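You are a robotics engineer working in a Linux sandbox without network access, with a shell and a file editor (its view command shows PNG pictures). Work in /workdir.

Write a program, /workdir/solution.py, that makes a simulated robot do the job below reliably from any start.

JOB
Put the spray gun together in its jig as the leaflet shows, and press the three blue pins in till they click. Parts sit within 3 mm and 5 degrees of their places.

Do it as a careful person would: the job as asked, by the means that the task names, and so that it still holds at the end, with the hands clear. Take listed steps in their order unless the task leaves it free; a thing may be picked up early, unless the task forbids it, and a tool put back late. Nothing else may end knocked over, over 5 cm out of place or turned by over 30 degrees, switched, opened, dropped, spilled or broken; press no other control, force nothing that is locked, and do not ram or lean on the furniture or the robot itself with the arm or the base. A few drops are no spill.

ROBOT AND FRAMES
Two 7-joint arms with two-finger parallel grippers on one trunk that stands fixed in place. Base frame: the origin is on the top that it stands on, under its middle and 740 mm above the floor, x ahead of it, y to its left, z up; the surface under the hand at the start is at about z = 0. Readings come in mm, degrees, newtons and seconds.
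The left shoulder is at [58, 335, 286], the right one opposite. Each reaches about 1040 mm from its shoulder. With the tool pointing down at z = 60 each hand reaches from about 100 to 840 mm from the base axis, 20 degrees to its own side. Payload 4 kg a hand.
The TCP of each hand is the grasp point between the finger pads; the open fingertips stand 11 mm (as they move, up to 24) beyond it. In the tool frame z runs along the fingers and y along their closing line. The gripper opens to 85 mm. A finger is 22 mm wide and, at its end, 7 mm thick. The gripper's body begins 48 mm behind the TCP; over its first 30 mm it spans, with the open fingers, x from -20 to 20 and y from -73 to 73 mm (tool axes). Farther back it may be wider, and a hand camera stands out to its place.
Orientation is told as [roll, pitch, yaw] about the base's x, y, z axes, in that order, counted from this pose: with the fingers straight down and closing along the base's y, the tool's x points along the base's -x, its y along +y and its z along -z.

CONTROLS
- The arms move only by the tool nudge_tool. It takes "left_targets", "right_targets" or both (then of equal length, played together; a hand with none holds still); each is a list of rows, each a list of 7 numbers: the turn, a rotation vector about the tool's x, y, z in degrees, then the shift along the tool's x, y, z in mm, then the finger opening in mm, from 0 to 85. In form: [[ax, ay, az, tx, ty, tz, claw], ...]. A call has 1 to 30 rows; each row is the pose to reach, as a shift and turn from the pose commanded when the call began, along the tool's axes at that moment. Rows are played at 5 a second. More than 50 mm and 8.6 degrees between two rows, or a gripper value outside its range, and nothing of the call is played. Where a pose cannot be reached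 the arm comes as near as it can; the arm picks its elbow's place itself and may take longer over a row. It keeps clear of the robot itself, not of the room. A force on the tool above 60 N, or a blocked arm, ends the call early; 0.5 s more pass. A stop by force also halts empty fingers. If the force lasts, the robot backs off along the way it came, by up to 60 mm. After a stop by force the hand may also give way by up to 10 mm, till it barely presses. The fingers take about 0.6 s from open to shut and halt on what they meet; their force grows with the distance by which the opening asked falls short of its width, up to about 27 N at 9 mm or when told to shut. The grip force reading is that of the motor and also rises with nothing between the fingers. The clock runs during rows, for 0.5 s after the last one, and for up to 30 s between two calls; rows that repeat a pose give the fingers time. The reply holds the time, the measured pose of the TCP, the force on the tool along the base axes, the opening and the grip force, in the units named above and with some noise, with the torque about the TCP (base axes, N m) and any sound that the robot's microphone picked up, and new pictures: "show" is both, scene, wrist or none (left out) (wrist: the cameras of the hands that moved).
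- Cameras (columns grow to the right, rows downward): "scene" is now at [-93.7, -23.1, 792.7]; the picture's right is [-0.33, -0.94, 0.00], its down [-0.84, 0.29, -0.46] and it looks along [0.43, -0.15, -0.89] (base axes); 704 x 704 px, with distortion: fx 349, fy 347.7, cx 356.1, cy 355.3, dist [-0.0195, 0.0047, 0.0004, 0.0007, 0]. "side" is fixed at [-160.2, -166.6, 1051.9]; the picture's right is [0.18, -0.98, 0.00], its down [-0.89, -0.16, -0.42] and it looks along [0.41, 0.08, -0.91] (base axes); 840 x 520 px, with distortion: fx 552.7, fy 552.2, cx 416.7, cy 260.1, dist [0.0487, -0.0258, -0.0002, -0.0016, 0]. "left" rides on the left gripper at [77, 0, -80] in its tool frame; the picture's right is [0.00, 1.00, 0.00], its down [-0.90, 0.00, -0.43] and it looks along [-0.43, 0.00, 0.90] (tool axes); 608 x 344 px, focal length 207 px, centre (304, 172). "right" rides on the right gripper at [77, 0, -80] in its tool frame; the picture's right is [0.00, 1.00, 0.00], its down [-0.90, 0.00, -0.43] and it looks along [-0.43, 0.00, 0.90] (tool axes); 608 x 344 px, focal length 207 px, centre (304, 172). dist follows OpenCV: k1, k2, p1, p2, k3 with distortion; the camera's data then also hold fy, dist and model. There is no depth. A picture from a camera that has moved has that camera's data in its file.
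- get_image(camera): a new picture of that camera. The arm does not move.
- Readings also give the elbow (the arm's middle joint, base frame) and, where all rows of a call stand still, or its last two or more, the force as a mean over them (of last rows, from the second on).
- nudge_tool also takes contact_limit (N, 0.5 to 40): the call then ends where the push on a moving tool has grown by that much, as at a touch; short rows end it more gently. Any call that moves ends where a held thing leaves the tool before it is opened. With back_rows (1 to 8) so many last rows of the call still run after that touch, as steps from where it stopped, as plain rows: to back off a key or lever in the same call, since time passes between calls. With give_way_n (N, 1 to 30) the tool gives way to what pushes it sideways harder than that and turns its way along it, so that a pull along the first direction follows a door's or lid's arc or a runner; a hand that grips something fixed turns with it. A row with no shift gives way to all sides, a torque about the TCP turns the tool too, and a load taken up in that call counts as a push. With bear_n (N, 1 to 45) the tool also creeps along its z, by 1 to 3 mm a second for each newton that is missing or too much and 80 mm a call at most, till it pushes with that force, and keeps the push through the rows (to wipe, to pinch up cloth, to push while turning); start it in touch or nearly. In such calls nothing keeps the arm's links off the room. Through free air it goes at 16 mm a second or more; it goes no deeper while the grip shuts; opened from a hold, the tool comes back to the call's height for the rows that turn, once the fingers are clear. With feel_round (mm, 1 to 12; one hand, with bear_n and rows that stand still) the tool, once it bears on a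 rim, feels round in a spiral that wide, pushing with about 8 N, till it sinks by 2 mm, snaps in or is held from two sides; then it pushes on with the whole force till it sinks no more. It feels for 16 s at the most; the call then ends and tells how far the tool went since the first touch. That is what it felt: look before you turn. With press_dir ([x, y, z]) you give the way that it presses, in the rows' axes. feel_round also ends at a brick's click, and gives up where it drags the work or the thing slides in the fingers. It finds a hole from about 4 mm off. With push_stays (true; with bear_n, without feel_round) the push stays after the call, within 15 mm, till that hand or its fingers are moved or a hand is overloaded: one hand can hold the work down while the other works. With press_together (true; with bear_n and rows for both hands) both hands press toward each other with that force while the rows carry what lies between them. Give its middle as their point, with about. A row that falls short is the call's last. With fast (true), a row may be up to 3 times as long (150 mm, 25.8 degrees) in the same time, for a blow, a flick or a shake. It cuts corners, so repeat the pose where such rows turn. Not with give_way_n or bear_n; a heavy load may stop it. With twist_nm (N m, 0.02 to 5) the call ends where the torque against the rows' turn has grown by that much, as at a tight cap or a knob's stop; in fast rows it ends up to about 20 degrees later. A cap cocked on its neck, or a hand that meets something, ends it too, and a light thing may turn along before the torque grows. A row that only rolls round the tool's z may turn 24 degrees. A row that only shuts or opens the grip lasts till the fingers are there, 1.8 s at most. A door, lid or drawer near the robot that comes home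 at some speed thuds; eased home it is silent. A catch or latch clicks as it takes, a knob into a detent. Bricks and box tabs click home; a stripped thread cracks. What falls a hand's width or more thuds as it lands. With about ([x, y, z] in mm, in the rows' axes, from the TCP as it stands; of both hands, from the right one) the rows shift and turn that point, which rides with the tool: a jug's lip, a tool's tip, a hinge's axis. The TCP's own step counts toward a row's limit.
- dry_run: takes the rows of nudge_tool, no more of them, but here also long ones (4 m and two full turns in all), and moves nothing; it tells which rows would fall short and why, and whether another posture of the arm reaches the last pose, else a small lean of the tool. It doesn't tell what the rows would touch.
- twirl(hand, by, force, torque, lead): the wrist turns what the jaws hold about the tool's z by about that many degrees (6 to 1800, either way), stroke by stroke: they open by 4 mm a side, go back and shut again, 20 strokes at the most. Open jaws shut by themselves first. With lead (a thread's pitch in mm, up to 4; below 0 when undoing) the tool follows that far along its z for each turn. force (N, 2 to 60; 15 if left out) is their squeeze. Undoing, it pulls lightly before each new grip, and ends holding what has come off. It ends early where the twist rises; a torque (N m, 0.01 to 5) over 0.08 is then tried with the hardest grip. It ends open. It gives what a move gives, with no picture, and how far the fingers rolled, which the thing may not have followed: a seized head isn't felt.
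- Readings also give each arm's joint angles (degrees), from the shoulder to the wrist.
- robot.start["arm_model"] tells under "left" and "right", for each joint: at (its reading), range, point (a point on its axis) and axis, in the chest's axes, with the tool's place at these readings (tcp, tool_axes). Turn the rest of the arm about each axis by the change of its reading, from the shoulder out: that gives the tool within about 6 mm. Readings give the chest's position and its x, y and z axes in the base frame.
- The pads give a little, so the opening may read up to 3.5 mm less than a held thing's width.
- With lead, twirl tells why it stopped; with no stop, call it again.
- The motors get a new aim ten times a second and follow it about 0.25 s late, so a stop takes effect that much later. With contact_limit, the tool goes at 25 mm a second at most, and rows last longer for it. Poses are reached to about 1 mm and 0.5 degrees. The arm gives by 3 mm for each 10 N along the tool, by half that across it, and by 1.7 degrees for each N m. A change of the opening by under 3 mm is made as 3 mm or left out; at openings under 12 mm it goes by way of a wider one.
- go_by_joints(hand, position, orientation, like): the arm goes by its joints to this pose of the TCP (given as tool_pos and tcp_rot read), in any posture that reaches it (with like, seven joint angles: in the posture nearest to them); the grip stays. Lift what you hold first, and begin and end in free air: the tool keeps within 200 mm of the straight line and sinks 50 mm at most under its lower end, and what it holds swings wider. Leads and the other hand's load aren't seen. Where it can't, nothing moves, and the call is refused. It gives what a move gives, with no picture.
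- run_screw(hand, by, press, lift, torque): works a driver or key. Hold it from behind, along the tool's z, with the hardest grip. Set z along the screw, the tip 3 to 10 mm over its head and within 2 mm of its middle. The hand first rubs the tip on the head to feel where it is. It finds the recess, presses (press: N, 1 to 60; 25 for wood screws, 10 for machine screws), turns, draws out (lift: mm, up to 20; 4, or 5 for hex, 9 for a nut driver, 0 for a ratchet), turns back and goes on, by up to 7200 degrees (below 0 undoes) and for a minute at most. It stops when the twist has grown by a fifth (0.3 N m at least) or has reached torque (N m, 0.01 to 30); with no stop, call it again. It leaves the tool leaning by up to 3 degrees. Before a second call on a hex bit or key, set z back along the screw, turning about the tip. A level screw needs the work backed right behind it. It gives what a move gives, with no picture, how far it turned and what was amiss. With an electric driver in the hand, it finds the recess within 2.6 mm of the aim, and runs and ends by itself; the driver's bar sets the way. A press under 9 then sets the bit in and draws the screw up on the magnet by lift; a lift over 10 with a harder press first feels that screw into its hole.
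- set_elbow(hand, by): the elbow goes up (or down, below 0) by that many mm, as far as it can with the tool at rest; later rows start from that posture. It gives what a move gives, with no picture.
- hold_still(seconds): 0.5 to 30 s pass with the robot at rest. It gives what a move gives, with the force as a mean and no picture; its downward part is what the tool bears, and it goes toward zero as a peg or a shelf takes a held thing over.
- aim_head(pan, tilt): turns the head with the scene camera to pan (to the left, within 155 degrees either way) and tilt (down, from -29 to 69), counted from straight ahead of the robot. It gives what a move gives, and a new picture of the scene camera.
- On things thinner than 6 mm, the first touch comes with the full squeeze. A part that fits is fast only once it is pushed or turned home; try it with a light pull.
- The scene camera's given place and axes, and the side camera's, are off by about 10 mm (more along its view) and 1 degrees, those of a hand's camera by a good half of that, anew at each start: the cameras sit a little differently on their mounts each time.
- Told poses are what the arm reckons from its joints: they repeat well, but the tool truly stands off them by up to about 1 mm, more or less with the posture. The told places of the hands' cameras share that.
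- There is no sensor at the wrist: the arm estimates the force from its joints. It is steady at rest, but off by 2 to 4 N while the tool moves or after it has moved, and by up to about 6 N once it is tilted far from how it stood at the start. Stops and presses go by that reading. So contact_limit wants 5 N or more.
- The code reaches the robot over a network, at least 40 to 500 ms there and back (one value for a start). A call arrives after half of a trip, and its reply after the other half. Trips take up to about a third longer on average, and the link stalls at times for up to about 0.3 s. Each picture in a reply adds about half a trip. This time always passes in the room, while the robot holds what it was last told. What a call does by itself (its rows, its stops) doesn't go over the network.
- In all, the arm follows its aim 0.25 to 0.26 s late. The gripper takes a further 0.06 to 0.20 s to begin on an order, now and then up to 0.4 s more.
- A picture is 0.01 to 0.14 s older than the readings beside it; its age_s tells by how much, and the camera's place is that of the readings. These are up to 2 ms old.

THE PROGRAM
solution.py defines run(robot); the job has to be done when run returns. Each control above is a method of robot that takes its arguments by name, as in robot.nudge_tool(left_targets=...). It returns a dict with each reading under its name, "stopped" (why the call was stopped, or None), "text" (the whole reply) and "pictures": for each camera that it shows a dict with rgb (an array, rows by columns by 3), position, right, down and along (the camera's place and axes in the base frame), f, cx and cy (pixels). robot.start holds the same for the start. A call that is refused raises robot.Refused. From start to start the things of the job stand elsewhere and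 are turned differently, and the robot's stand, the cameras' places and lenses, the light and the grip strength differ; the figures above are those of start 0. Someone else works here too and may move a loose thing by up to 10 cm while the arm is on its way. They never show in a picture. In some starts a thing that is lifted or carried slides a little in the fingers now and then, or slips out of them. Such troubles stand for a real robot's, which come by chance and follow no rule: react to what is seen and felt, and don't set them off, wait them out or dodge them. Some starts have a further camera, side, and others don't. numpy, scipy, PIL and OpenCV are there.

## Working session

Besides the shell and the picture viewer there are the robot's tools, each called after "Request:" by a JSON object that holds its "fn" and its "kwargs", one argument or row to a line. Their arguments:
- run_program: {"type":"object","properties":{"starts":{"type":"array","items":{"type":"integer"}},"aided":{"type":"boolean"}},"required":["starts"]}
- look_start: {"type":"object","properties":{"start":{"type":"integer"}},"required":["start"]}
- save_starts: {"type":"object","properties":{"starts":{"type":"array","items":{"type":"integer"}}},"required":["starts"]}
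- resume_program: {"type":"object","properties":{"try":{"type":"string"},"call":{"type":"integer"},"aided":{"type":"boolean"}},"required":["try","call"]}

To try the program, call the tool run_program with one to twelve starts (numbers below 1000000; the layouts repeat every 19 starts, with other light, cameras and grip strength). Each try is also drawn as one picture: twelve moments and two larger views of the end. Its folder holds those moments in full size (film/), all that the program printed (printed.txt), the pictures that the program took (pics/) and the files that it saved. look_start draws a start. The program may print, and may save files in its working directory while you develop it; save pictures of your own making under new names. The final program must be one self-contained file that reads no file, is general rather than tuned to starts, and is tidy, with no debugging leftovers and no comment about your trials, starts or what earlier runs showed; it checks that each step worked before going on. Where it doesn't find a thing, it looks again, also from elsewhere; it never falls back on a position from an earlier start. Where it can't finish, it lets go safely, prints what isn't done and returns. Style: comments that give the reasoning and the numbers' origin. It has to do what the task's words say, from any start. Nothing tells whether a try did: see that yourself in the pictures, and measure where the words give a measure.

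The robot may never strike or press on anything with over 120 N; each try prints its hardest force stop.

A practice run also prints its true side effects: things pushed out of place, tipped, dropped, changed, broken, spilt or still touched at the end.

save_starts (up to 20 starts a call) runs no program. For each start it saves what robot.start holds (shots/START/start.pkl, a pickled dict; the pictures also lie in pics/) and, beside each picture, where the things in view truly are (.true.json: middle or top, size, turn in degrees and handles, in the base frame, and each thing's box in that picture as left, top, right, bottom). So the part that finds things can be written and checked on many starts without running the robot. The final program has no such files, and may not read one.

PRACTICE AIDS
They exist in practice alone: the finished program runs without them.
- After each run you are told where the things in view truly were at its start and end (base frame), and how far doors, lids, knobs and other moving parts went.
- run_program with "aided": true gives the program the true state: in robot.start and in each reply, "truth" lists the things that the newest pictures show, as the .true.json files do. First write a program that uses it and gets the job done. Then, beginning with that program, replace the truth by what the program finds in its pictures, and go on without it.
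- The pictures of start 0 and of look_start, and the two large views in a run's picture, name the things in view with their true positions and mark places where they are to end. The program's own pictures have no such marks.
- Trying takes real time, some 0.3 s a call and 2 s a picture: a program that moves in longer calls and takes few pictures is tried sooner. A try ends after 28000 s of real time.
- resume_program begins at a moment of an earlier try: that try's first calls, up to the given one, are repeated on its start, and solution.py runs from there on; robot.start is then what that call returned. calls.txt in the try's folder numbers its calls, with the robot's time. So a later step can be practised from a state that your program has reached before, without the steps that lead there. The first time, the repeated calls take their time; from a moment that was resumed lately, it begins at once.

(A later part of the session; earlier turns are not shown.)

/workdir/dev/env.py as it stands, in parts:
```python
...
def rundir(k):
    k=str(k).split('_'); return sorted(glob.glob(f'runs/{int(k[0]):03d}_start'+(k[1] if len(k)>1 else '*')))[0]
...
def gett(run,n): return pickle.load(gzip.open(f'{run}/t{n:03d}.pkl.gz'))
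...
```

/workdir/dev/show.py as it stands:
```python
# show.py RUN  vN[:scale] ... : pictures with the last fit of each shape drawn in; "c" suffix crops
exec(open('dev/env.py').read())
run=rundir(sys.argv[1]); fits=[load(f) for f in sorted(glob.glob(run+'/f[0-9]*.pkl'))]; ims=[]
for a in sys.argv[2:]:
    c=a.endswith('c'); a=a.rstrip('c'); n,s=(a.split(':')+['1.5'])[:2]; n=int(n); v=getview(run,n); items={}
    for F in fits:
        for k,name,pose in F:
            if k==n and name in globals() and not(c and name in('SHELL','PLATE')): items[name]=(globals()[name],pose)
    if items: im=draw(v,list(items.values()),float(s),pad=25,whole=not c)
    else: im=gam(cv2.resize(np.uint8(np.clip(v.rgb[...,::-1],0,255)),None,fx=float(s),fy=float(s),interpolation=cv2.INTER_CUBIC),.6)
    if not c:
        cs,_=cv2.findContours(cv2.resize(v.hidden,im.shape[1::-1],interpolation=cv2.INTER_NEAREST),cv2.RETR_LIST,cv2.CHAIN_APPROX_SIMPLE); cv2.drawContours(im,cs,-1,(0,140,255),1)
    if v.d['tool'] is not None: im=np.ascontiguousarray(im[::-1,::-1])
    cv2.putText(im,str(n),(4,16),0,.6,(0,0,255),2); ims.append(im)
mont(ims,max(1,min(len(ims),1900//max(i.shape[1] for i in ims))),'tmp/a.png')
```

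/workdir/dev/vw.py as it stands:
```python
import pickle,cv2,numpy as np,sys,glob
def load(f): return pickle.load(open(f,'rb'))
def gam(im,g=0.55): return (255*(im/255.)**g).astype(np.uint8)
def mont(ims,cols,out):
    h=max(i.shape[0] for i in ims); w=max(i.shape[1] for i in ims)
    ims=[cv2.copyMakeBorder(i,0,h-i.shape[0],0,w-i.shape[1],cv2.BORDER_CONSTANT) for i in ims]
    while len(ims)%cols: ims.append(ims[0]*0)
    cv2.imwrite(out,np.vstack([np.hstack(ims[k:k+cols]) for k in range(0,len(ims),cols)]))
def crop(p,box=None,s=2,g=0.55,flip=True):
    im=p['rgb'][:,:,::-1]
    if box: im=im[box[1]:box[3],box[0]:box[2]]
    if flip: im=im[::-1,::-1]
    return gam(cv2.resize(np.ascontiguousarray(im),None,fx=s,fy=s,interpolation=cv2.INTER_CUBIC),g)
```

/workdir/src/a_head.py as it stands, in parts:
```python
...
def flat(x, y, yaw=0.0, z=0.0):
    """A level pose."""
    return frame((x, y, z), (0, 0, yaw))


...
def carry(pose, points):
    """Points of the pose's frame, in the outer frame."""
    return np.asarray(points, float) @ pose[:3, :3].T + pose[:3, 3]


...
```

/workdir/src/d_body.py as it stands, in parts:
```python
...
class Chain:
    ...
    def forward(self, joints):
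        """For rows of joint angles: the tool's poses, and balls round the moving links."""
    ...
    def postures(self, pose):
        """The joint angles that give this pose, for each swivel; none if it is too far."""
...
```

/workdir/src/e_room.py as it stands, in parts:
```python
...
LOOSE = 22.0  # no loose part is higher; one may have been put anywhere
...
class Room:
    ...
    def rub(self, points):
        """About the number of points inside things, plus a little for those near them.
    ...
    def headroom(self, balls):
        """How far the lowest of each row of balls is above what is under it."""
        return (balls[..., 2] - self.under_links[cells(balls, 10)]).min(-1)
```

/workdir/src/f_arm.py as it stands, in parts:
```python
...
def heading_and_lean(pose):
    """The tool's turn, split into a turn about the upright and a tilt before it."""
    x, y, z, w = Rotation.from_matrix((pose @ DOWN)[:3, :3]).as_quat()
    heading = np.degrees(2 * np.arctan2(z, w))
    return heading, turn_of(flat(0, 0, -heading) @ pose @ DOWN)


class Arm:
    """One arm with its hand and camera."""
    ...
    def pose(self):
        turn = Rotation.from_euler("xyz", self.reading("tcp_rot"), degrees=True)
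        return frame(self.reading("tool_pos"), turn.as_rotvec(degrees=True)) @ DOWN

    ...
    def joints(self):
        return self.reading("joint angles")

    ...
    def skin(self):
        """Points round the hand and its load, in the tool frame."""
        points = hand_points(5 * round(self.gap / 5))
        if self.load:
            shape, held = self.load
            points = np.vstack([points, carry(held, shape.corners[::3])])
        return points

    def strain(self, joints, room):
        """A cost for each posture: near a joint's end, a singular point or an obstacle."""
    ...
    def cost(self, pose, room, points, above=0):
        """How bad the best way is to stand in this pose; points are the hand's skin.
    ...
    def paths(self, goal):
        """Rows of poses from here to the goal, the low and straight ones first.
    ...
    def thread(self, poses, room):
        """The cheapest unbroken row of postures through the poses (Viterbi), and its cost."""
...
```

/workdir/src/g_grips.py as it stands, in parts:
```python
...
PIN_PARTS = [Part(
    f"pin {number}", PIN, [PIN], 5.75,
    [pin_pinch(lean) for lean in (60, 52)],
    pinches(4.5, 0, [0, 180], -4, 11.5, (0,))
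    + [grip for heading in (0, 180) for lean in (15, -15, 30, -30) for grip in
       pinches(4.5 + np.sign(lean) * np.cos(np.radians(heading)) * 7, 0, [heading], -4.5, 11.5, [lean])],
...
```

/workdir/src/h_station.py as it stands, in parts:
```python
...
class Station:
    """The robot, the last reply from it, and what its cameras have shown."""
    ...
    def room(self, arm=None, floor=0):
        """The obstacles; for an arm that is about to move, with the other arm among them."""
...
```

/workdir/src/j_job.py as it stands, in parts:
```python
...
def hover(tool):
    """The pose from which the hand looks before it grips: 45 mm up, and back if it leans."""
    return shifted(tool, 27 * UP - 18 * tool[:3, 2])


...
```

```bash
cd /workdir && python3 - <<'E'
import json,glob
for n in (0,1,2,3,4,12):
    for f in glob.glob(f'shots/{n}/pics/*scene*.true.json'):
        d=json.load(open(f))
        L=d if isinstance(d,list) else d.get('things',d)
        print(n,[ {k:v for k,v in t.items() if k not in('box','name')} for t in L if t['name']=='push pin'][:2])
E
awk '/#153 /{f=1} /v153/{f=1} f' runs/010_start0/printed.txt | grep -v "TRUTH \(leaflet\|plunger\|brass\)" | cut -c1-200 | head -75
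```

```text
0 [{'centre': [326.0, 29.0, 6.0], 'size': [12.0, 12.0, 27.0], 'yaw': -3.0, 'tilt': 90, 'foot_top_z': [0.0, 12.0]}, {'centre': [101.0, 185.0, 6.0], 'size': [12.0, 12.0, 27.0], 'yaw': 50.0, 'tilt': 90, 'foot_top_z': [0.0, 12.0]}]
1 [{'centre': [430.0, 193.0, 6.0], 'size': [12.0, 12.0, 27.0], 'yaw': -41.0, 'tilt': 90, 'foot_top_z': [0.0, 12.0]}, {'centre': [233.0, -106.0, 6.0], 'size': [12.0, 12.0, 27.0], 'yaw': 68.0, 'tilt': 90, 'foot_top_z': [0.0, 12.0]}]
2 [{'centre': [93.0, 79.0, 6.0], 'size': [12.0, 12.0, 27.0], 'yaw': 55.0, 'tilt': 90, 'foot_top_z': [0.0, 12.0]}, {'centre': [191.0, 238.0, 6.0], 'size': [12.0, 12.0, 27.0], 'yaw': 106.0, 'tilt': 90, 'foot_top_z': [0.0, 12.0]}]
3 [{'centre': [380.0, -59.0, 6.0], 'size': [12.0, 12.0, 27.0], 'yaw': -135.0, 'tilt': 90, 'foot_top_z': [0.0, 12.0]}, {'centre': [325.0, 216.0, 6.0], 'size': [12.0, 12.0, 27.0], 'yaw': 153.0, 'tilt': 90, 'foot_top_z': [0.0, 12.0]}]
4 [{'centre': [163.0, -131.0, 6.0], 'size': [12.0, 12.0, 27.0], 'yaw': 63.0, 'tilt': 90, 'foot_top_z': [0.0, 12.0]}, {'centre': [101.0, 118.0, 6.0], 'size': [12.0, 12.0, 27.0], 'yaw': 128.0, 'tilt': 90, 'foot_top_z': [0.0, 12.0]}]
12 [{'centre': [712.0, 146.0, 6.0], 'size': [12.0, 12.0, 27.0], 'yaw': 131.0, 'tilt': 90, 'foot_top_z': [0.0, 12.0]}, {'centre': [617.0, -83.0, 7.0], 'size': [12.0, 12.0, 27.0], 'yaw': -30.0, 'tilt': 96, 'foot_top_z': [-2.0, 16.0]}]
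    fit v153 PIN [ 0.1 -0.1 -0.  -1.6] 0.88/33
    options (345.1,89.8,5.7|[  0.    0.  118.4]) 120 rD1:3.6 rD0:6.4 lD1:8.8 lD0:11.1
  #154 460s r go (346.4,66.6,62.6|-80,0,37) q[33,41,-2,119,-85,32,146] 
  #155 462s r go (339.1,67.3,64.0|270,-0,25) q[52,36,12,118,-74,27,115] 
    fit v156 PIN [-0.3 -0.1 -0.   1.5] 0.92/36
    options (345.1,90.2,5.7|[  0.   0. 120.]) 0 rD1:3.6 rD0:6.4 lD1:8.9 lD0:11.5
  #157 466s r go (356.2,70.3,62.8|-60,-0,52) q[23,53,-2,104,-67,57,151] 
    fit v158 PIN [ 0.1  0.1 -0.  -0.3] 0.74/34
  #159 471s r nu (349.0,82.9,24.7|-60,-0,52) gap 25.9 F[0, -2, 0] 
  #160 472s r nu (349.0,82.9,24.7|-60,-0,52) gap 11.8 F[0, -2, 0] 
      TRUTH push pin [338, 102, 6, 173, 80]
  #161 474s r nu (349.6,82.6,73.1|-60,-0,52) gap 11.8 F[-1, -1, -4] 
      TRUTH push pin [338, 101, 54, 173, 80]
  #162 476s r go (368.7,16.1,75.9|-50,-0,22) q[42,40,12,103,-40,49,128] 
      TRUTH push pin [362, 23, 49, 150, 50]
  #163 479s r go (387.1,-49.2,79.9|-40,-0,-8) q[58,34,16,109,-1,37,97] 
      TRUTH push pin [391, -53, 52, 154, 19]
  #164 481s r go (395.8,-82.0,82.0|-35,-0,-23) q[77,37,35,116,6,30,92] 
      TRUTH push pin [406, -90, 56, 159, 5]
  #165 483s r go (405.4,-115.8,83.1|-29,-0,-38) q[91,44,44,125,27,20,69] 
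      TRUTH push pin [422, -126, 62, 164, 11]
    fit v166 PIN [-0.5  0.  -0.1 -0.1 -0.8  0. ] 0.55/29
    fit v166 PLATE+GUN [ 0.5 -1.3 -0.   0.2  0.1 -0.1 -0.   0.1] 0.00/0 0.92/293
  #167 487s r nu (404.7,-115.0,59.3|-30,0,-37) gap 11.5 F[-1, 2, 4] 
      TRUTH push pin [421, -124, 38, 164, 9]
  #168 488s r nu (404.2,-116.8,59.1|-30,0,-37) gap 17.8 F[-1, 1, 3] 
  #169 491s r nu (395.7,-110.3,99.9|-30,0,-37) gap 85.1 F[-1, -1, 0] 
  #171 494s r go (413.1,-120.6,100.2|-23,0,-13) q[39,27,0,118,22,31,100] 
  #172 496s r go (421.8,-125.7,100.2|-20,0,0) q[15,32,-20,109,16,42,116] 
  #174 498s r nu (421.0,-125.5,80.5|-20,-0,0) gap 0.0 F[0, -1, 0] 
  #175 501s r nu (422.8,-125.3,69.1|-20,0,-0) gap 0.0 F[0, -1, 0] stopped in row 12 (right hand): the force on the tool changed by as much as was asked; the commanded pose now 
      TRUTH push pin [423, -125, 32, 159, 1]
time_s: 501.0
left_tool_pos: [172.7, 639.7, 340.0]
left_tcp_rot: [0.1, 0.1, 159.9]
left_force: [-0.8, -2.9, -1.8]
left_ft_torque: [0.22, 0.06, -0.28]
left_finger_gap: 85.1
left_grasp_force: 0.1
left_joint angles: [7.2, 14.0, 95.6, 99.2, -14.1, 82.5, 110.6]
left_elbow: [167.8, 329.2, 692.9]
right_too
  #176 504s r nu (421.3,-125.2,62.5|-20,0,0) gap 0.0 F[-2, 0, 2] stopped in row 12 (right hand): the force on the tool changed by as much as was asked; the commanded pose now  heard=snap heard: snap
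      TRUTH push pin [423, -125, 25, 159, 0]
time_s: 504.1
left_tool_pos: [172.7, 639.7, 340.0]
left_tcp_rot: [0.1, 0.1, 159.9]
left_force: [-0.9, -2.8, -1.8]
left_ft_torque: [0.21, 0.05, -0.29]
left_finger_gap: 85.1
left_grasp_force: 0.2
left_joint angles: [7.2, 14.0, 95.6, 99.2, -14.1, 82.5, 110.6]
left_elbow: [167.8, 329.2, 692.9]
right_too
  #177 507s r nu (421.5,-125.4,62.0|-20,0,-0) gap 0.0 F[-8, -2, 27]  heard=snap
time_s: 506.8
left_tool_pos: [172.6, 639.8, 340.0]
left_tcp_rot: [0.1, 0.1, 159.9]
left_force: [-0.9, -2.9, -1.8]
left_ft_torque: [0.21, 0.05, -0.28]
left_finger_gap: 85.1
left_grasp_force: 0.1
left_joint angles: [7.2, 14.0, 95.6, 99.2, -14.1, 82.5, 110.6]
left_elbow: [167.8, 329.2, 692.9]
right_too
  #178 509s r nu (421.9,-125.7,83.7|-20,-0,0) gap 85.1 F[0, -1, -3]  heard=snap
===== pin 2: checkpoint 6 at call 179
    options (117.2,60.3,5.8|[  -0.    -0.  -118.5]) 120 rD1:7.1 rF3:14.3 rF9:16.3 rF4:17.0
  #180 515s r go (140.7,31.4,64.0|-30,0,25) q[44,36,-17,123,-34,28,123]  heard=snap
    fit v181 PIN [ 0.2  0.8 -0.   1.1] 0.97/40
    fit v181 PIN [ 0.   0.3 -0.   0.3] 0.97/37
    options (118.1,58.4,5.7|[  -0.    -0.  -118.2]) 0 rD1:7.0 rF3:14.3 rF9:16.3 rF4:17.2
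Trying again: the arm finds no free way.
    options (118.1,58.4,5.7|[  -0.    -0.  -118.2]) 120 rD1:11.0 rF3:14.3 rF2:16.0 rF9:16.3
  #182 518s r go (141.9,29.3,64.0|-30,0,25) q[44,35,-17,124,-34,27,123]  heard=snap
```

```bash
cd /workdir && python3 dev/show.py 10_0 116:6c 126:6c 136:6c 149:6c 166:6c 158:6c && for s in 0 2 3 4 5 6; do echo "== $s"; grep -n -B3 "no free way" runs/010_start$s/printed.txt | grep -o "#[0-9]* [0-9]*s [rl] .*" | cut -c1-110 | head -4; grep -c "no free way" runs/010_start$s/printed.txt; done
```

```text
== 0
#226 652s l go (69.0,-157.5,64.0|210,0,25) q[101,51,1,80,20,67,-141]  heard=snap
#228 655s l go (69.2,-157.6,64.1|210,0,25) q[101,51,1,80,20,67,-141]  heard=snap
#230 657s l go (69.2,-157.5,64.1|210,0,25) q[101,51,1,80,20,67,-141]  heard=snap
#232 660s l go (69.2,-157.5,64.1|210,0,25) q[101,51,1,80,20,67,-141]  heard=snap
7
== 2
0
== 3
0
== 4
#13 54s r go (149.6,186.8,73.0|-60,-0,25) q[48,43,-31,108,6,17,46] 
#15 58s r go (139.3,188.9,73.2|-60,-0,25) q[59,40,-16,109,-28,18,75] 
#17 60s r go (139.4,189.0,73.2|-60,-0,25) q[59,40,-16,109,-28,18,75] 
#19 64s r go (139.4,189.0,73.2|-60,-0,25) q[59,40,-16,109,-28,18,75] 
8
== 5
#142 464s r go (33.1,-529.7,146.2|240,-0,25) q[-140,27,-44,123,9,61,149] 
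#190 618s r go (33.0,-529.4,145.7|240,-0,25) q[-140,27,-44,123,9,61,149] 
#239 789s r go (32.7,-529.2,145.9|240,0,25) q[-140,27,-44,124,9,60,149] 
#288 962s r go (33.1,-529.5,146.4|240,-0,25) q[-140,27,-44,123,9,61,149] 
7
== 6
#241 626s r go (206.9,236.2,38.8|-60,-0,55) q[66,58,21,107,-105,66,156]  heard=snap
#244 631s r go (207.0,242.8,39.1|-60,-0,55) q[66,58,21,106,-105,66,154]  heard=snap
#247 636s r go (206.8,242.6,39.1|-60,-0,55) q[66,58,21,106,-105,66,155]  heard=snap
#250 642s r go (206.5,242.3,39.0|-60,-0,55) q[66,58,21,106,-105,66,155]  heard=snap
8
```

View /workdir/tmp/a.png

```text
read_image /workdir/tmp/a.png failed: ret.returncode=1, ret.stderr=b'convert: the picture is 2220x9216 pixels; each side may be at most 4096\n'
```

```bash
cd /workdir && sed -i "s/name in('SHELL','PLATE')/name in('SHELL','PLATE','GUN')/" dev/show.py && python3 dev/show.py 10_0 116:5c 126:5c 136:5c 149:5c 166:5c 158:5c
```

```text
(no output)
```

View /workdir/tmp/a.png

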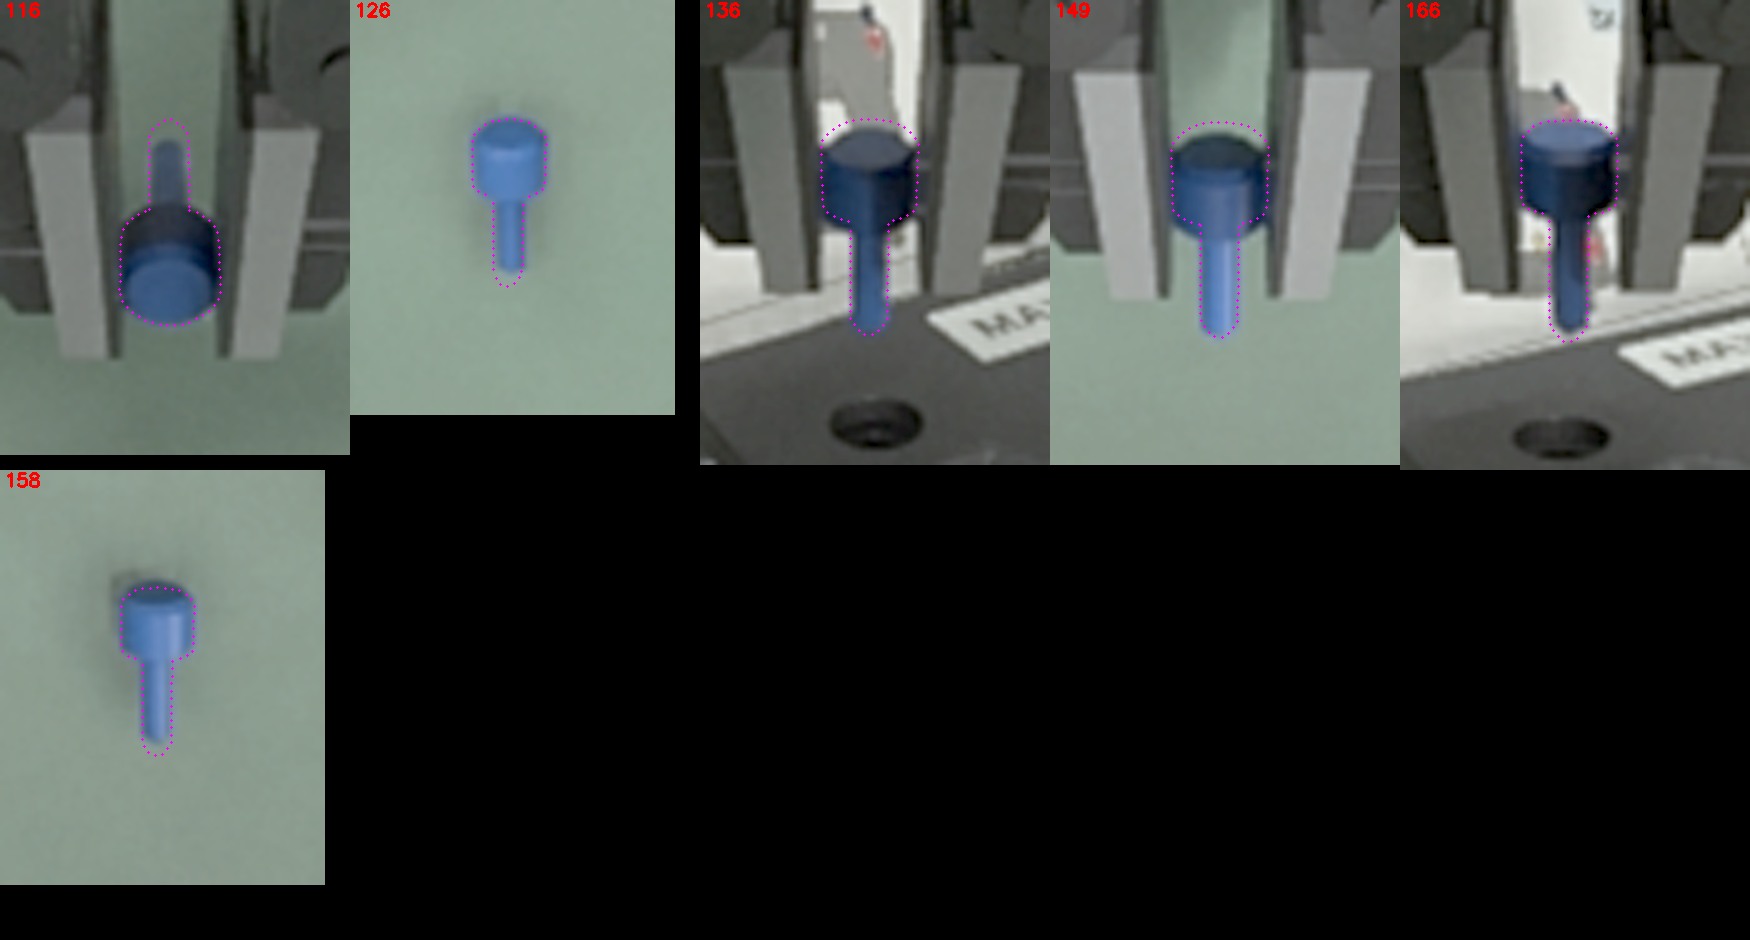

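```bash
cd /workdir && cat > dev/replay.py <<'E'
exec(open('dev/env.py').read())
class Fake:
    class Refused(Exception): pass
def station_at(run,n):
    d=gett(run,n); st=Station.__new__(Station); st.reply=d['reply']; st.robot=Fake; st.jig=d['jig']; st.heights=np.float32(d['heights'])
    st.arms=[Arm(st,'right'),Arm(st,'left')]; st.parked=set()
    arm=next(a for a in st.arms if a.side==d['side'])
    if d['load'] is not None: arm.load=(globals()[d['shape']],d['load'])
    return st,arm,d['goal']
def P(pose): return f"({pose[0,3]:.1f},{pose[1,3]:.1f},{pose[2,3]:.1f}|{heading_and_lean(pose)[0]:.0f},{heading_and_lean(pose)[1][0]:.0f},{heading_and_lean(pose)[1][1]:.0f})"
E
cat > dev/t_way.py <<'E'
exec(open('dev/replay.py').read())
for k in sys.argv[1:]:
    r,n=k.split(':'); st,arm,goal=station_at(rundir(r),int(n)); room=st.room(arm,LOOSE); skin=arm.skin()
    print(k,arm.side,P(arm.pose),'->',P(goal),'cost here',arm.strain(arm.joints[None],room),'goal',arm.cost(goal,room,skin),'goal in plain room',arm.cost(goal,st.room(),skin), 'other',P([a for a in st.arms if a is not arm][0].pose))
    po=arm.chain.postures(goal)
    if len(po):
        b=arm.chain.forward(po)[1]
        print('  headroom',room.headroom(b[:,3:]).round(),'\n  plain',st.room().headroom(b[:,3:]).round(),'\n  slack',np.minimum(po-arm.chain.low,arm.chain.high-po).min(1).round())
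E
ls runs/010_start0/t2[23]* runs/010_start4/t01* runs/010_start5/t14* runs/010_start6/t24* runs/010_start0/t18*| xargs -n1 basename | tr '\n' ' '; python3 dev/t_way.py 10_0:181 10_0:227 10_4:14 10_5:143 10_6:242
```

```text
t181.pkl.gz t183.pkl.gz t185.pkl.gz t222.pkl.gz t224.pkl.gz t227.pkl.gz t229.pkl.gz t231.pkl.gz t233.pkl.gz t010.pkl.gz t012.pkl.gz t014.pkl.gz t016.pkl.gz t018.pkl.gz t141.pkl.gz t143.pkl.gz t146.pkl.gz t242.pkl.gz t245.pkl.gz t248.pkl.gz 10_0:181 right (140.7,31.4,64.0|-30,0,25) -> (141.7,29.3,64.1|-30,-0,25) cost here [0.15] goal 0.12595117301680397 goal in plain room 0.12595117301680397 other (172.7,639.7,340.0|160,0,0)
  headroom [-199. -107.  -38.   78.   88.   88.   45.   28.   33.   38.   33.   49.   88.   88.   88.   88.   88.] 
  plain [-199. -107.  -38.   78.  110.  110.   45.   28.   33.   38.   33.   49.  110.  110.  110.  110.  110.] 
  slack [ 6.  8.  9. 11. 14. 17. 21. 21. 21. 21. 21. 21. 21. 21. 21. 21. 21.]
10_0:227 left (69.0,-157.5,64.0|210,0,25) -> (68.9,-157.8,64.1|210,0,25) cost here [0.6] goal 0.6006679514535862 goal in plain room 0.6006679514535862 other (172.5,-640.3,340.1|20,0,0)
  headroom [  42.   42.   42.   42.   42.   42.   42.   42.   42.  -96. -195. -226. -250. -274. -297. -321. -345.] 
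  plain [  42.   42.   42.   42.   42.   42.   42.   42.   42.  -96. -195. -226. -250. -274. -297. -321. -345.] 
  slack [-2. -0.  2.  6. 10. 14. 20. 26. 33. 41. 49. 52. 50. 47. 43. 38. 32.]
10_4:14 right (149.6,186.8,73.0|-60,-0,25) -> (139.1,189.0,73.3|-60,-0,25) cost here [0.32] goal 0.3990852207234915 goal in plain room 0.19908522072349147 other (172.8,640.2,340.0|-20,-0,0)
  headroom [-332. -286. -223. -134.   26.   97.   39.   43.   32.   43.   97.   97.   97.   97.   97.   97.   97.] 
  plain [-332. -286. -223. -134.   26.  119.   39.   43.   32.   43.  119.  119.  119.  119.  119.  119.  119.] 
  slack [22. 31. 36. 36. 36. 36. 36. 36. 36. 36. 36. 36. 36. 36. 36. 36. 36.]
10_5:143 right (33.1,-529.7,146.2|240,-0,25) -> (173.0,-640.2,340.0|200,0,0) cost here [0.05] goal 0.01507499400507233 goal in plain room 0.01507499400507233 other (173.1,639.7,340.2|70,0,0)
  headroom [311. 322.  45.  31.  34.  37.  42.  45.  46.  45.  42.  37.  35.  36.  45. 283. 260.] 
  plain [320. 344.  45.  31.  34.  37.  42.  45.  46.  45.  42.  37.  35.  36.  45. 283. 260.] 
  slack [10. 16. 21. 26. 30. 33. 35. 37. 37. 37. 35. 33. 30. 26. 21. 16. 10.]
10_6:242 right (206.9,236.2,38.8|-60,-0,55) -> (206.7,243.0,39.0|-60,-0,55) cost here [1.07] goal 1.2906332482259182 goal in plain room 1.09230545737056 other (173.4,640.4,339.9|-20,-0,0)
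  headroom [-11.  26.  26.  26.  26.  26.  26.  26.  26.  26.  26.  26.  26.  26.  26.  26.  26.] 
  plain [-11.  33.  33.  33.  33.  33.  33.  33.  33.  33.  33.  33.  33.  33.  33.  33.  33.] 
  slack [ 3.  9. 17. 24. 27. 24. 21. 18. 16. 15. 14. 13. 16. 33. 39. 39. 36.]
```

```bash
cd /workdir && grep -A3 "#226 \|#228 " runs/010_start0/printed.txt | grep options | head -2; grep -A4 "#13 " runs/010_start4/printed.txt | grep options; grep -B12 -A4 "#241 " runs/010_start6/printed.txt | cut -c1-150; cat > dev/t_way2.py <<'E'
exec(open('dev/replay.py').read())
def explain(st,arm,goal):
    room=st.room(arm,LOOSE); skin=arm.skin()
    print(arm.side,P(arm.pose),arm.joints,'->',P(goal),'goal cost',arm.cost(goal,room,skin),'plain',arm.cost(goal,st.room(),skin),'rub',room.rub(carry(goal,skin)))
    po=arm.chain.postures(goal)
    if len(po):
        b=arm.chain.forward(po)[1]
        print('  headroom',room.headroom(b[:,3:]).round(),'\n  plain',st.room().headroom(b[:,3:]).round(),'\n  slack',np.minimum(po-arm.chain.low,arm.chain.high-po).min(1).round())
    for poses in arm.paths(goal):
        rubs=np.array([room.rub(carry(p,skin)) for p in poses]); extra=rubs.max()-max(rubs[0],rubs[-1])+rubs[1:-1].mean()
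        print('   ',len(poses),round(extra,1),round(arm.thread(poses,room)[1],1),end=';')
    print()
if __name__=='__main__':
    st,arm,_=station_at(rundir('10_0'),181); explain(st,arm,hover(flat(118.1,58.4,-118.2,5.75)@PIN_PARTS[0].grips[1].pose))
E
python3 dev/t_way2.py
```

```text
    options (110.3,-133.6,5.7|[  -0.    -0.  -148.9]) 0 lD0:3.0 lD1:4.1 rD0:9.7 lF2:14.4
    options (110.3,-133.8,5.7|[  -0.    -0.  -149.5]) 0 lD1:4.1 lD0:7.1 rD0:9.6 lF2:14.4
    options (134.8,222.9,0.0|[ 0.   0.  76.5]) 0 rD0:12.8 rF5:16.8 rF7:19.1 rF11:19.6
    options (134.8,222.9,0.0|[ 0.   0.  76.5]) 120 rD0:16.8 rF5:16.8 rF7:19.1 rF11:19.6
left_ft_torque: [0.37, 0.24, -0.06]
left_finger_gap: 0.0
left_grasp_force: 14.8
left_joint angles: [59.2, 54.8, 13.6, 65.8, -12.9, 60.3, -145.2]
left_elbow: [241.0, 36.9, 526.9]
right_to
  #236 603s l nu (428.7,-162.7,82.1|-80,-0,0) gap 85.3 F[1, 1, 0]  heard=snap
===== pin 3: checkpoint 7 at call 237
    options (164.0,287.1,5.8|[0. 0. 0.]) 120 rF2:18.5 rF5:20.7 lF7:21.2 lF10:21.3
  #238 610s l go (280.1,302.3,231.1|-46,0,-0) q[96,30,124,129,-26,71,-93]  heard=snap
  #239 615s l go (173.3,640.4,340.0|-20,-0,0) q[6,17,98,99,-17,84,-66]  heard=snap
  #240 623s r go (453.3,-10.1,114.2|-63,-0,41) q[26,46,16,94,-56,69,139]  heard=snap
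  #241 626s r go (206.9,236.2,38.8|-60,-0,55) q[66,58,21,107,-105,66,156]  heard=snap
    fit v242 PIN [ 0.4  0.5 -0.   0.1] 0.91/34
    options (163.8,293.8,5.7|[0.  0.  1.6]) 0 rF2:15.5 rF5:17.8 rF7:20.6 rF10:20.7
Trying again: the arm finds no free way.
    options (163.8,293.8,5.7|[0.  0.  1.6]) 120 rF2:17.5 rF5:17.8 rF7:20.6 rF10:20.7
right (140.7,31.4,64.0|-30,0,25) [ 44.   35.5 -17.3 123.3 -33.9  27.5 122.7] -> (128.8,78.4,62.7|62,-0,52) goal cost inf plain 3.694472163818417 rub 0.0
  headroom [-554. -554. -554. -554. -554. -554. -554. -554. -554. -554. -554. -554. -554. -554. -554. -554. -554.] 
  plain [-79. -44.  29.  76.  76.  76.  76.  76.  76.  76.  76.  76.  76.  76.  76.  76.  76.] 
  slack [-13.  -9.  -5.  -1.   3.   1.  -4.  -1.   5.  10.  12.  11.  10.   8.   5.   2.  -2.]
    7 0.0 inf;    16 20.9 inf;    7 0.0 inf;    16 20.9 inf;    7 359.8 inf;    16 475.4 inf;    9 0.0 inf;    18 0.0 inf;    9 0.0 inf;    18 0.0 inf;    9 181.1 inf;    18 269.9 inf;    13 0.0 inf;    22 0.0 inf;    13 0.0 inf;    22 0.0 inf;    13 0.0 inf;    22 32.1 inf;    17 0.0 inf;    26 0.0 inf;    17 0.0 inf;    26 0.0 inf;    17 0.0 inf;    26 5.4 inf;
```

```bash
cd /workdir && awk '/===== valve/{f=1} /===== pin 1/{f=0} f' runs/010_start2/printed.txt | grep -v "TRUTH \(leaflet\|plunger\|brass\)" | cut -c1-190 | head -70; grep "TRUTH gun shell" runs/010_start2/printed.txt | head -3;  grep "^mount" runs/010_start2/printed.txt
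```

```text
===== valve: checkpoint 3 at call 65
    options (458.5,33.4,9.5|[ -0.  -0. -90.]) 120 rD0:0.7 lD0:6.6 rF1:14.6 rF6:14.6
  #66 201s r go (375.3,60.1,156.5|270,-0,25) q[26,28,-19,108,-20,29,65] 
    fit v67 BRASS [-4.3  2.3  0.  -1.6] 0.59/46
    options (460.4,34.1,9.5|[ -0.   -0.  -90.1]) 0 rD0:0.7 lD0:6.6 rF1:14.6 rF6:14.6
  #68 206s r go (415.5,28.6,75.0|190,-0,-0) q[63,44,29,93,-26,50,-14] 
    fit v69 BRASS [-0.7  0.6  0.2  0.1] 0.81/119
  #70 211s r nu (415.2,29.4,43.3|190,0,0) gap 19.9 F[0, -1, 2] stopped in row 13 (right hand): the force on the tool changed by as much as was asked; the commanded pose now 
      TRUTH gun valve [336, 78, 10, -90, 0]
Trying again: the fingers met something on their way to the valve.
  #71 212s r nu (415.1,29.4,43.3|190,0,0) gap 25.9 F[0, -1, 1] 
  #72 215s r nu (415.2,30.0,88.7|190,-0,0) gap 85.2 F[-1, -2, 0] 
    options (459.8,34.9,9.7|[  0.    0.  -89.9]) 120 rD0:4.7 lD0:6.6 rF1:14.6 rF6:14.6
  #74 218s r go (347.4,78.7,155.8|210,-0,25) q[92,28,40,114,-16,22,-15] 
    fit v75 BRASS [-0.3 -2.2 -0.   0.4] 0.79/68
    options (419.4,19.0,9.5|[  0.    0.  -89.6]) 0 rD0:4.5 lD0:6.6 rF1:14.4 rF6:14.4
  #76 221s r go (374.8,14.1,75.3|190,-0,-0) q[67,40,30,101,-26,46,-14] 
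    fit v77 BRASS [-0.5 -0.2  0.2 -0. ] 0.76/121
  #78 225s r nu (375.0,13.2,30.6|190,-0,-0) gap 19.9 F[-2, 0, 0] 
  #79 227s r nu (374.7,13.2,30.9|190,0,-0) gap 11.5 F[-3, 0, 1] 
  #80 229s r nu (374.0,13.3,78.3|190,0,-0) gap 11.5 F[-2, -1, -5] 
      TRUTH gun valve [335, 79, 57, -90, 0]
  #81 232s r go (387.6,-191.3,79.3|189,-0,-0) q[37,28,19,122,-17,32,4] 
      TRUTH gun valve [349, -126, 58, -91, 0]
    fit v82 BRASS [-3.6 -0.  -0.2  4.9 -7.6  1.6] 0.66/102
    fit v82 PLATE+SHELL [-0.   0.3  0.1  0.7  0.2 -0.  -0.1  0.3] 1.00/287 0.63/297
  #83 236s r nu (388.3,-189.2,45.5|191,5,7) gap 11.2 F[1, -1, 0] 
      TRUTH gun valve [351, -126, 28, -89, 4]
  #84 237s r nu (388.2,-189.4,45.2|191,5,7) gap 17.2 F[1, -4, -1] 
      TRUTH trigger [354, -147, 20, -90, 0]
      TRUTH gun valve [351, -125, 19, -89, 5]
  #85 240s r nu (386.1,-187.9,89.2|191,5,8) gap 85.2 F[-1, -1, -2] 
    fit v86 PLATE+SHELL [ 0.   0.3  0.1 -0.4 -0.9 -0.2 -0.2  0.5] 1.00/274 0.73/323
    fit v86 BRASS [ 1.  -0.8  0.1  0.9] 0.71/113
===== cover: checkpoint 4 at call 86
    options (313.3,-461.5,0.0|[  0.   0. 117.]) 120 rD1:8.0 rF10:18.7 rF4:18.9 rD0:inf
  #87 253s r go (313.1,-494.5,146.1|270,-0,25) q[-49,26,0,113,-18,62,151] 
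    fit v88 COVER+LABEL [-3.5 -2.7  0.1 -1.5] 0.87/330 1.00/59
    options (314.8,-458.7,0.1|[  0.    0.  112.5]) 0 rD1:6.2 rF10:17.1 rF4:17.1 rF20:17.2
  #89 259s r go (293.9,-407.5,70.0|34,-0,12) q[-55,50,-72,133,61,63,154] 
    fit v90 COVER+LABEL [-0.   0.   0.1  0.1] 0.85/440 1.00/101
  #91 263s r nu (290.9,-409.4,25.9|34,-0,12) gap 56.4 F[-1, -1, 1] 
  #92 265s r nu (291.1,-409.4,26.0|34,-0,12) gap 44.4 F[-2, -1, 1] 
  #93 268s r nu (291.1,-409.6,73.7|34,-0,12) gap 44.4 F[0, -2, -3] 
      TRUTH gun cover [315, -458, 55, 113, 0]
  #94 272s r go (316.5,-340.1,73.5|-33,-0,12) q[-26,28,-23,129,9,35,144] 
      TRUTH gun cover [281, -381, 55, 45, 0]
  #95 276s r go (348.8,-253.4,73.9|242,-0,12) q[20,23,21,140,-56,22,114] 
      TRUTH gun cover [305, -222, 55, -39, 0]
  #96 280s r go (368.0,-201.4,73.7|192,0,12) q[55,27,40,138,-61,17,49] 
      TRUTH gun cover [364, -148, 55, -90, 0]
    fit v97 COVER+LABEL [-0.1 -0.2  0.4  0.1  0.1 -0.2] 0.82/458 1.00/143
    fit v97 PLATE+SHELL [ 0.3  0.2  0.1 -0.1 -0.8 -0.1 -0.1  0.5] 0.99/130 0.72/69
  #98 284s r nu (367.6,-202.5,54.4|191,-0,12) gap 44.4 F[-1, -1, 0] stopped in row 13 (right hand): the force on the tool changed by as much as was asked; the commanded pose now 
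      TRUTH gun cover [364, -149, 36, -90, 0]
  #99 285s r nu (367.6,-201.6,74.2|191,0,12) gap 44.4 F[0, -1, -2] 
      TRUTH gun cover [364, -148, 55, -90, 0]
    fit v100 COVER+LABEL [ 0.  -0.  -0.   0.1 -0.3  0. ] 0.84/457 1.00/143
    fit v100 PLATE+SHELL [ 0.3  0.   0.1 -0.1 -0.8 -0.1 -0.1  0.4] 1.00/129 0.75/69
  #101 289s r nu (368.5,-201.1,51.9|191,0,12) gap 44.4 F[0, -1, 1] stopped in row 14 (right hand): the force on the tool changed by as much as was asked; the commanded pose now 
      TRUTH gun valve [351, -125, 22, -90, 2]
      TRUTH gun cover [365, -148, 33, -90, 0]
  #102 291s r nu (368.1,-201.9,73.0|191,0,12) gap 44.4 F[0, 0, -2] 
      TRUTH gun valve [351, -125, 19, -90, 5]
      TRUTH gun cover [365, -148, 54, -90, 0]
    fit v103 COVER+LABEL [ 0.  -0.   0.  -0.   0.1  0. ] 0.83/455 1.00/143
    fit v103 PLATE+SHELL [ 0.5  0.2  0.1 -0.2 -0.8 -0.1 -0.1  0.5] 0.99/132 0.71/69
  #104 295s r nu (367.1,-202.1,52.4|191,0,12) gap 44.4 F[-2, -1, 0] stopped in row 14 (right hand): the force on the tool changed by as much as was asked; the commanded pose now 
      TRUTH gun valve [351, -125, 22, -89, 2]
      TRUTH gun cover [364, -149, 33, -90, 0]
mount (-1.8,-3.9,-6.6|[ 0.2  0.3 -0.8]) jig (364.5,-147.6,0.0|[ -0.   -0.  -90.3])
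```

```bash
cd /workdir && python3 dev/show.py 10_2 82:1.55 86:1.55 && awk '/===== valve/{f=1} /===== pin 1/{f=0} f' runs/010_start5/printed.txt | grep -v "TRUTH \(leaflet\|plunger\|brass\)" | cut -c1-170 | head -34
```

```text
===== valve: checkpoint 3 at call 73
    options (408.7,33.9,9.5|[ -0.  -0. -90.]) 120 rD0:0.9 lD0:4.3 rF1:14.4 rF6:14.4
  #74 250s r go (295.9,111.1,155.4|150,-0,25) q[68,40,-14,86,35,69,-126] 
    fit v75 BRASS [ 3.4  2.6 -0.  -1.2] 0.70/69
    options (410.4,34.5,9.5|[  0.    0.  -89.7]) 0 rD0:1.4 lD0:4.8 rF1:15.0 rF6:15.0
  #76 255s r go (366.1,29.1,74.8|190,-0,-0) q[30,42,-30,99,28,46,-63] 
    fit v77 BRASS [-0.   0.4  0.1 -0.1] 0.78/120
  #78 260s r nu (365.8,29.6,30.4|190,-0,0) gap 20.3 F[-1, 1, 3] 
  #79 262s r nu (365.8,29.4,30.5|190,0,0) gap 11.5 F[-2, 0, 4] 
  #80 264s r nu (365.5,29.3,78.2|190,-0,-0) gap 11.5 F[-1, 0, -1] 
      TRUTH gun valve [326, 95, 58, -90, 0]
  #81 267s r go (338.4,-192.1,78.9|190,0,0) q[10,26,-21,129,20,28,-37] 
      TRUTH gun valve [299, -126, 58, -90, 0]
    fit v82 BRASS [-3.8 -0.  -0.3  5.8 -8.3  1.5] 0.72/101
    fit v82 PLATE+SHELL [ 0.3  1.  -0.2 -0.1  0.  -0.9 -0.1  0.3] 1.00/271 0.77/286
  #83 272s r nu (337.3,-189.3,44.4|191,6,8) gap 11.2 F[-2, 0, 3] 
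      TRUTH gun valve [300, -126, 27, -89, 4]
  #84 273s r nu (337.4,-189.8,44.2|191,6,8) gap 17.5 F[-2, -2, 2] 
      TRUTH gun valve [301, -127, 20, -90, 0]
  #85 276s r nu (334.4,-188.2,88.4|191,6,8) gap 85.0 F[-1, 2, 1] 
    fit v86 PLATE+SHELL [-0.1  1.2 -0.1 -0.2 -0.9 -0.2 -0.2  0.8] 1.00/273 0.80/325
    fit v86 BRASS [ 1.6 -2.3  0.2  0.4] 0.88/113
Trying again: the valve doesn't sit right.
    options (384.6,-187.1,19.9|[  0.    0.  -89.8]) 120 lD0:5.0 rD0:5.0 rF1:14.5 rF6:14.5
  #87 286s r go (187.4,-599.2,317.2|199,0,1) q[-138,28,-103,104,27,82,50] 
  #88 287s r go (173.6,-640.0,340.0|200,0,0) q[-135,27,-95,96,27,87,58] 
  #89 292s l go (260.2,223.1,243.4|168,-0,14) q[-95,21,-142,133,26,54,-49] 
  #90 300s l go (330.3,-110.1,166.1|30,-0,25) q[27,43,-31,81,-5,64,101] 
    fit v91 BRASS [-13.2   0.7   0.    3.3] 0.08/72
    fit v91 BRASS [-12.4   0.7   0.    3.3] 0.08/73
    options (397.6,334.6,9.5|[ -0.  -0. -93.]) 120 lD0:2.4 lF1:15.5 lF6:15.5 lF3:16.1
  #92 306s l go (346.9,416.6,155.6|30,-0,25) q[-46,34,-36,104,12,72,154] 
    fit v93 BRASS [-0.9  1.8  0.  -3.2] 0.10/77
    fit v93 BRASS [ 3.4 -0.  -0.   1.5] 0.15/61
```

View /workdir/tmp/a.png

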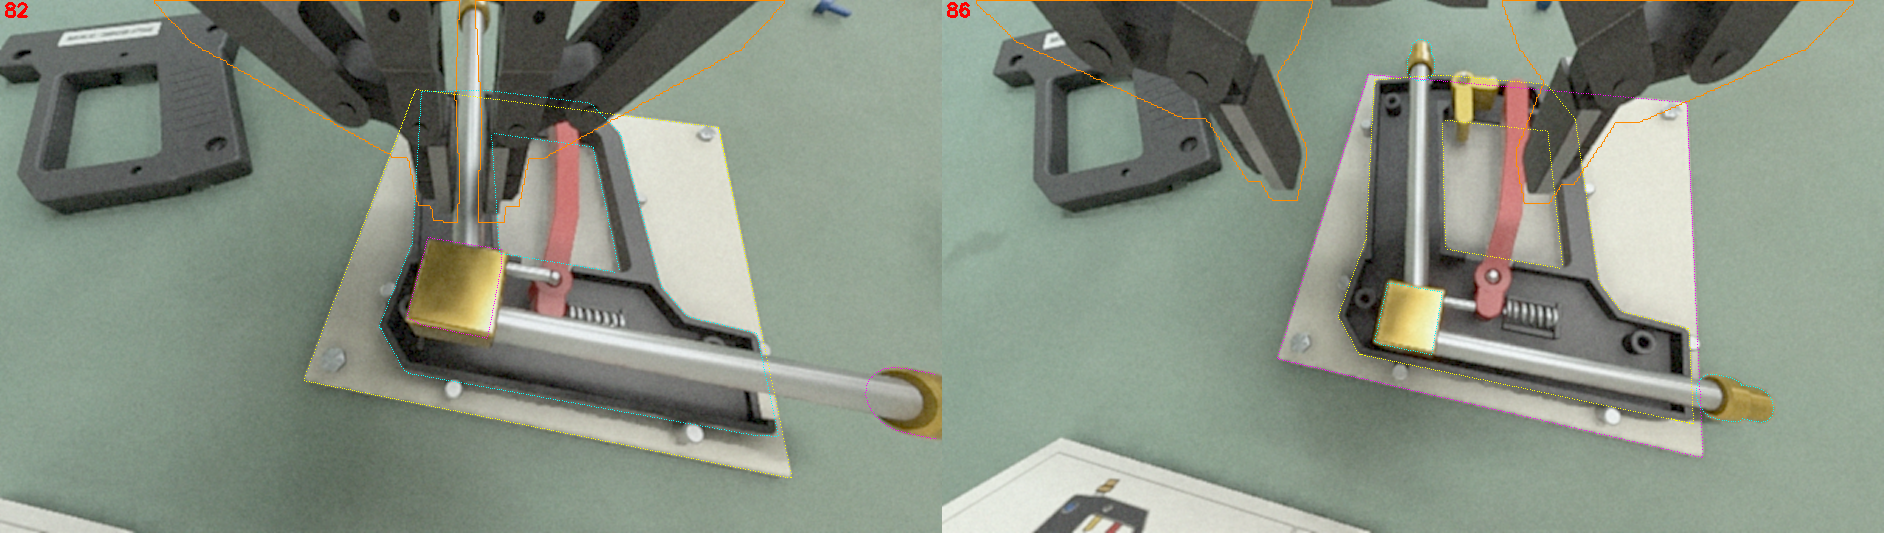

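```bash
cd /workdir && for d in runs/009_* runs/010_*; do echo "== $d"; grep -B2 -A5 "fit v[0-9]* BRASS \[[^]]* [^]]* [^]]* [^]]* [^]]* [^]]*\]" $d/printed.txt | grep "TRUTH gun valve\|BRASS\| nu " | awk '!/BRASS/ || NF>9' | cut -c1-100 | head -8; done 2>&1 | head -70
```

```text
== runs/009_start0
== runs/009_start2
== runs/010_start0
  #73 252s l nu (508.2,-10.4,30.6|189,0,0) gap 20.0 F[-2, 1, 0] 
  #74 253s l nu (508.0,-10.5,30.7|189,0,0) gap 11.5 F[-2, 1, 0] 
  #75 255s l nu (508.4,-10.5,78.5|189,0,0) gap 11.5 F[-2, -1, -3] 
      TRUTH gun valve [471, 55, 57, -91, 0]
      TRUTH gun valve [349, -176, 58, -90, 0]
    fit v78 BRASS [ 0.4 -0.  -0.5  0.1  0.2 -0.1] 0.61/99
  #79 264s l nu (386.0,-241.5,43.5|190,0,-0) gap 11.5 F[-2, 0, -3] 
      TRUTH gun valve [347, -176, 23, -90, 1]
== runs/010_start2
  #70 211s r nu (415.2,29.4,43.3|190,0,0) gap 19.9 F[0, -1, 2] stopped in row 13 (right hand): the f
      TRUTH gun valve [336, 78, 10, -90, 0]
  #71 212s r nu (415.1,29.4,43.3|190,0,0) gap 25.9 F[0, -1, 1] 
  #72 215s r nu (415.2,30.0,88.7|190,-0,0) gap 85.2 F[-1, -2, 0] 
  #78 225s r nu (375.0,13.2,30.6|190,-0,-0) gap 19.9 F[-2, 0, 0] 
  #79 227s r nu (374.7,13.2,30.9|190,0,-0) gap 11.5 F[-3, 0, 1] 
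  #80 229s r nu (374.0,13.3,78.3|190,0,-0) gap 11.5 F[-2, -1, -5] 
      TRUTH gun valve [335, 79, 57, -90, 0]
== runs/010_start3
== runs/010_start4
== runs/010_start5
  #78 260s r nu (365.8,29.6,30.4|190,-0,0) gap 20.3 F[-1, 1, 3] 
  #79 262s r nu (365.8,29.4,30.5|190,0,0) gap 11.5 F[-2, 0, 4] 
  #80 264s r nu (365.5,29.3,78.2|190,-0,-0) gap 11.5 F[-1, 0, -1] 
      TRUTH gun valve [326, 95, 58, -90, 0]
      TRUTH gun valve [299, -126, 58, -90, 0]
    fit v82 BRASS [-3.8 -0.  -0.3  5.8 -8.3  1.5] 0.72/101
  #83 272s r nu (337.3,-189.3,44.4|191,6,8) gap 11.2 F[-2, 0, 3] 
      TRUTH gun valve [300, -126, 27, -89, 4]
== runs/010_start6
  #83 215s r nu (440.8,100.8,30.6|191,-0,-0) gap 20.0 F[0, 1, 0] 
  #84 217s r nu (440.8,100.5,30.6|191,0,0) gap 11.6 F[1, -2, -1] 
  #85 219s r nu (440.5,100.8,78.8|191,0,-0) gap 11.6 F[0, 1, -3] 
      TRUTH gun valve [400, 166, 58, -89, 0]
      TRUTH gun valve [349, -76, 58, -90, 0]
    fit v87 BRASS [-3.9  0.  -0.1  1.5 -8.3  0.7] 0.51/94
  #88 226s r nu (387.7,-140.7,45.3|190,2,8) gap 11.6 F[-2, 1, -1] 
      TRUTH gun valve [351, -75, 23, -90, 2]
```

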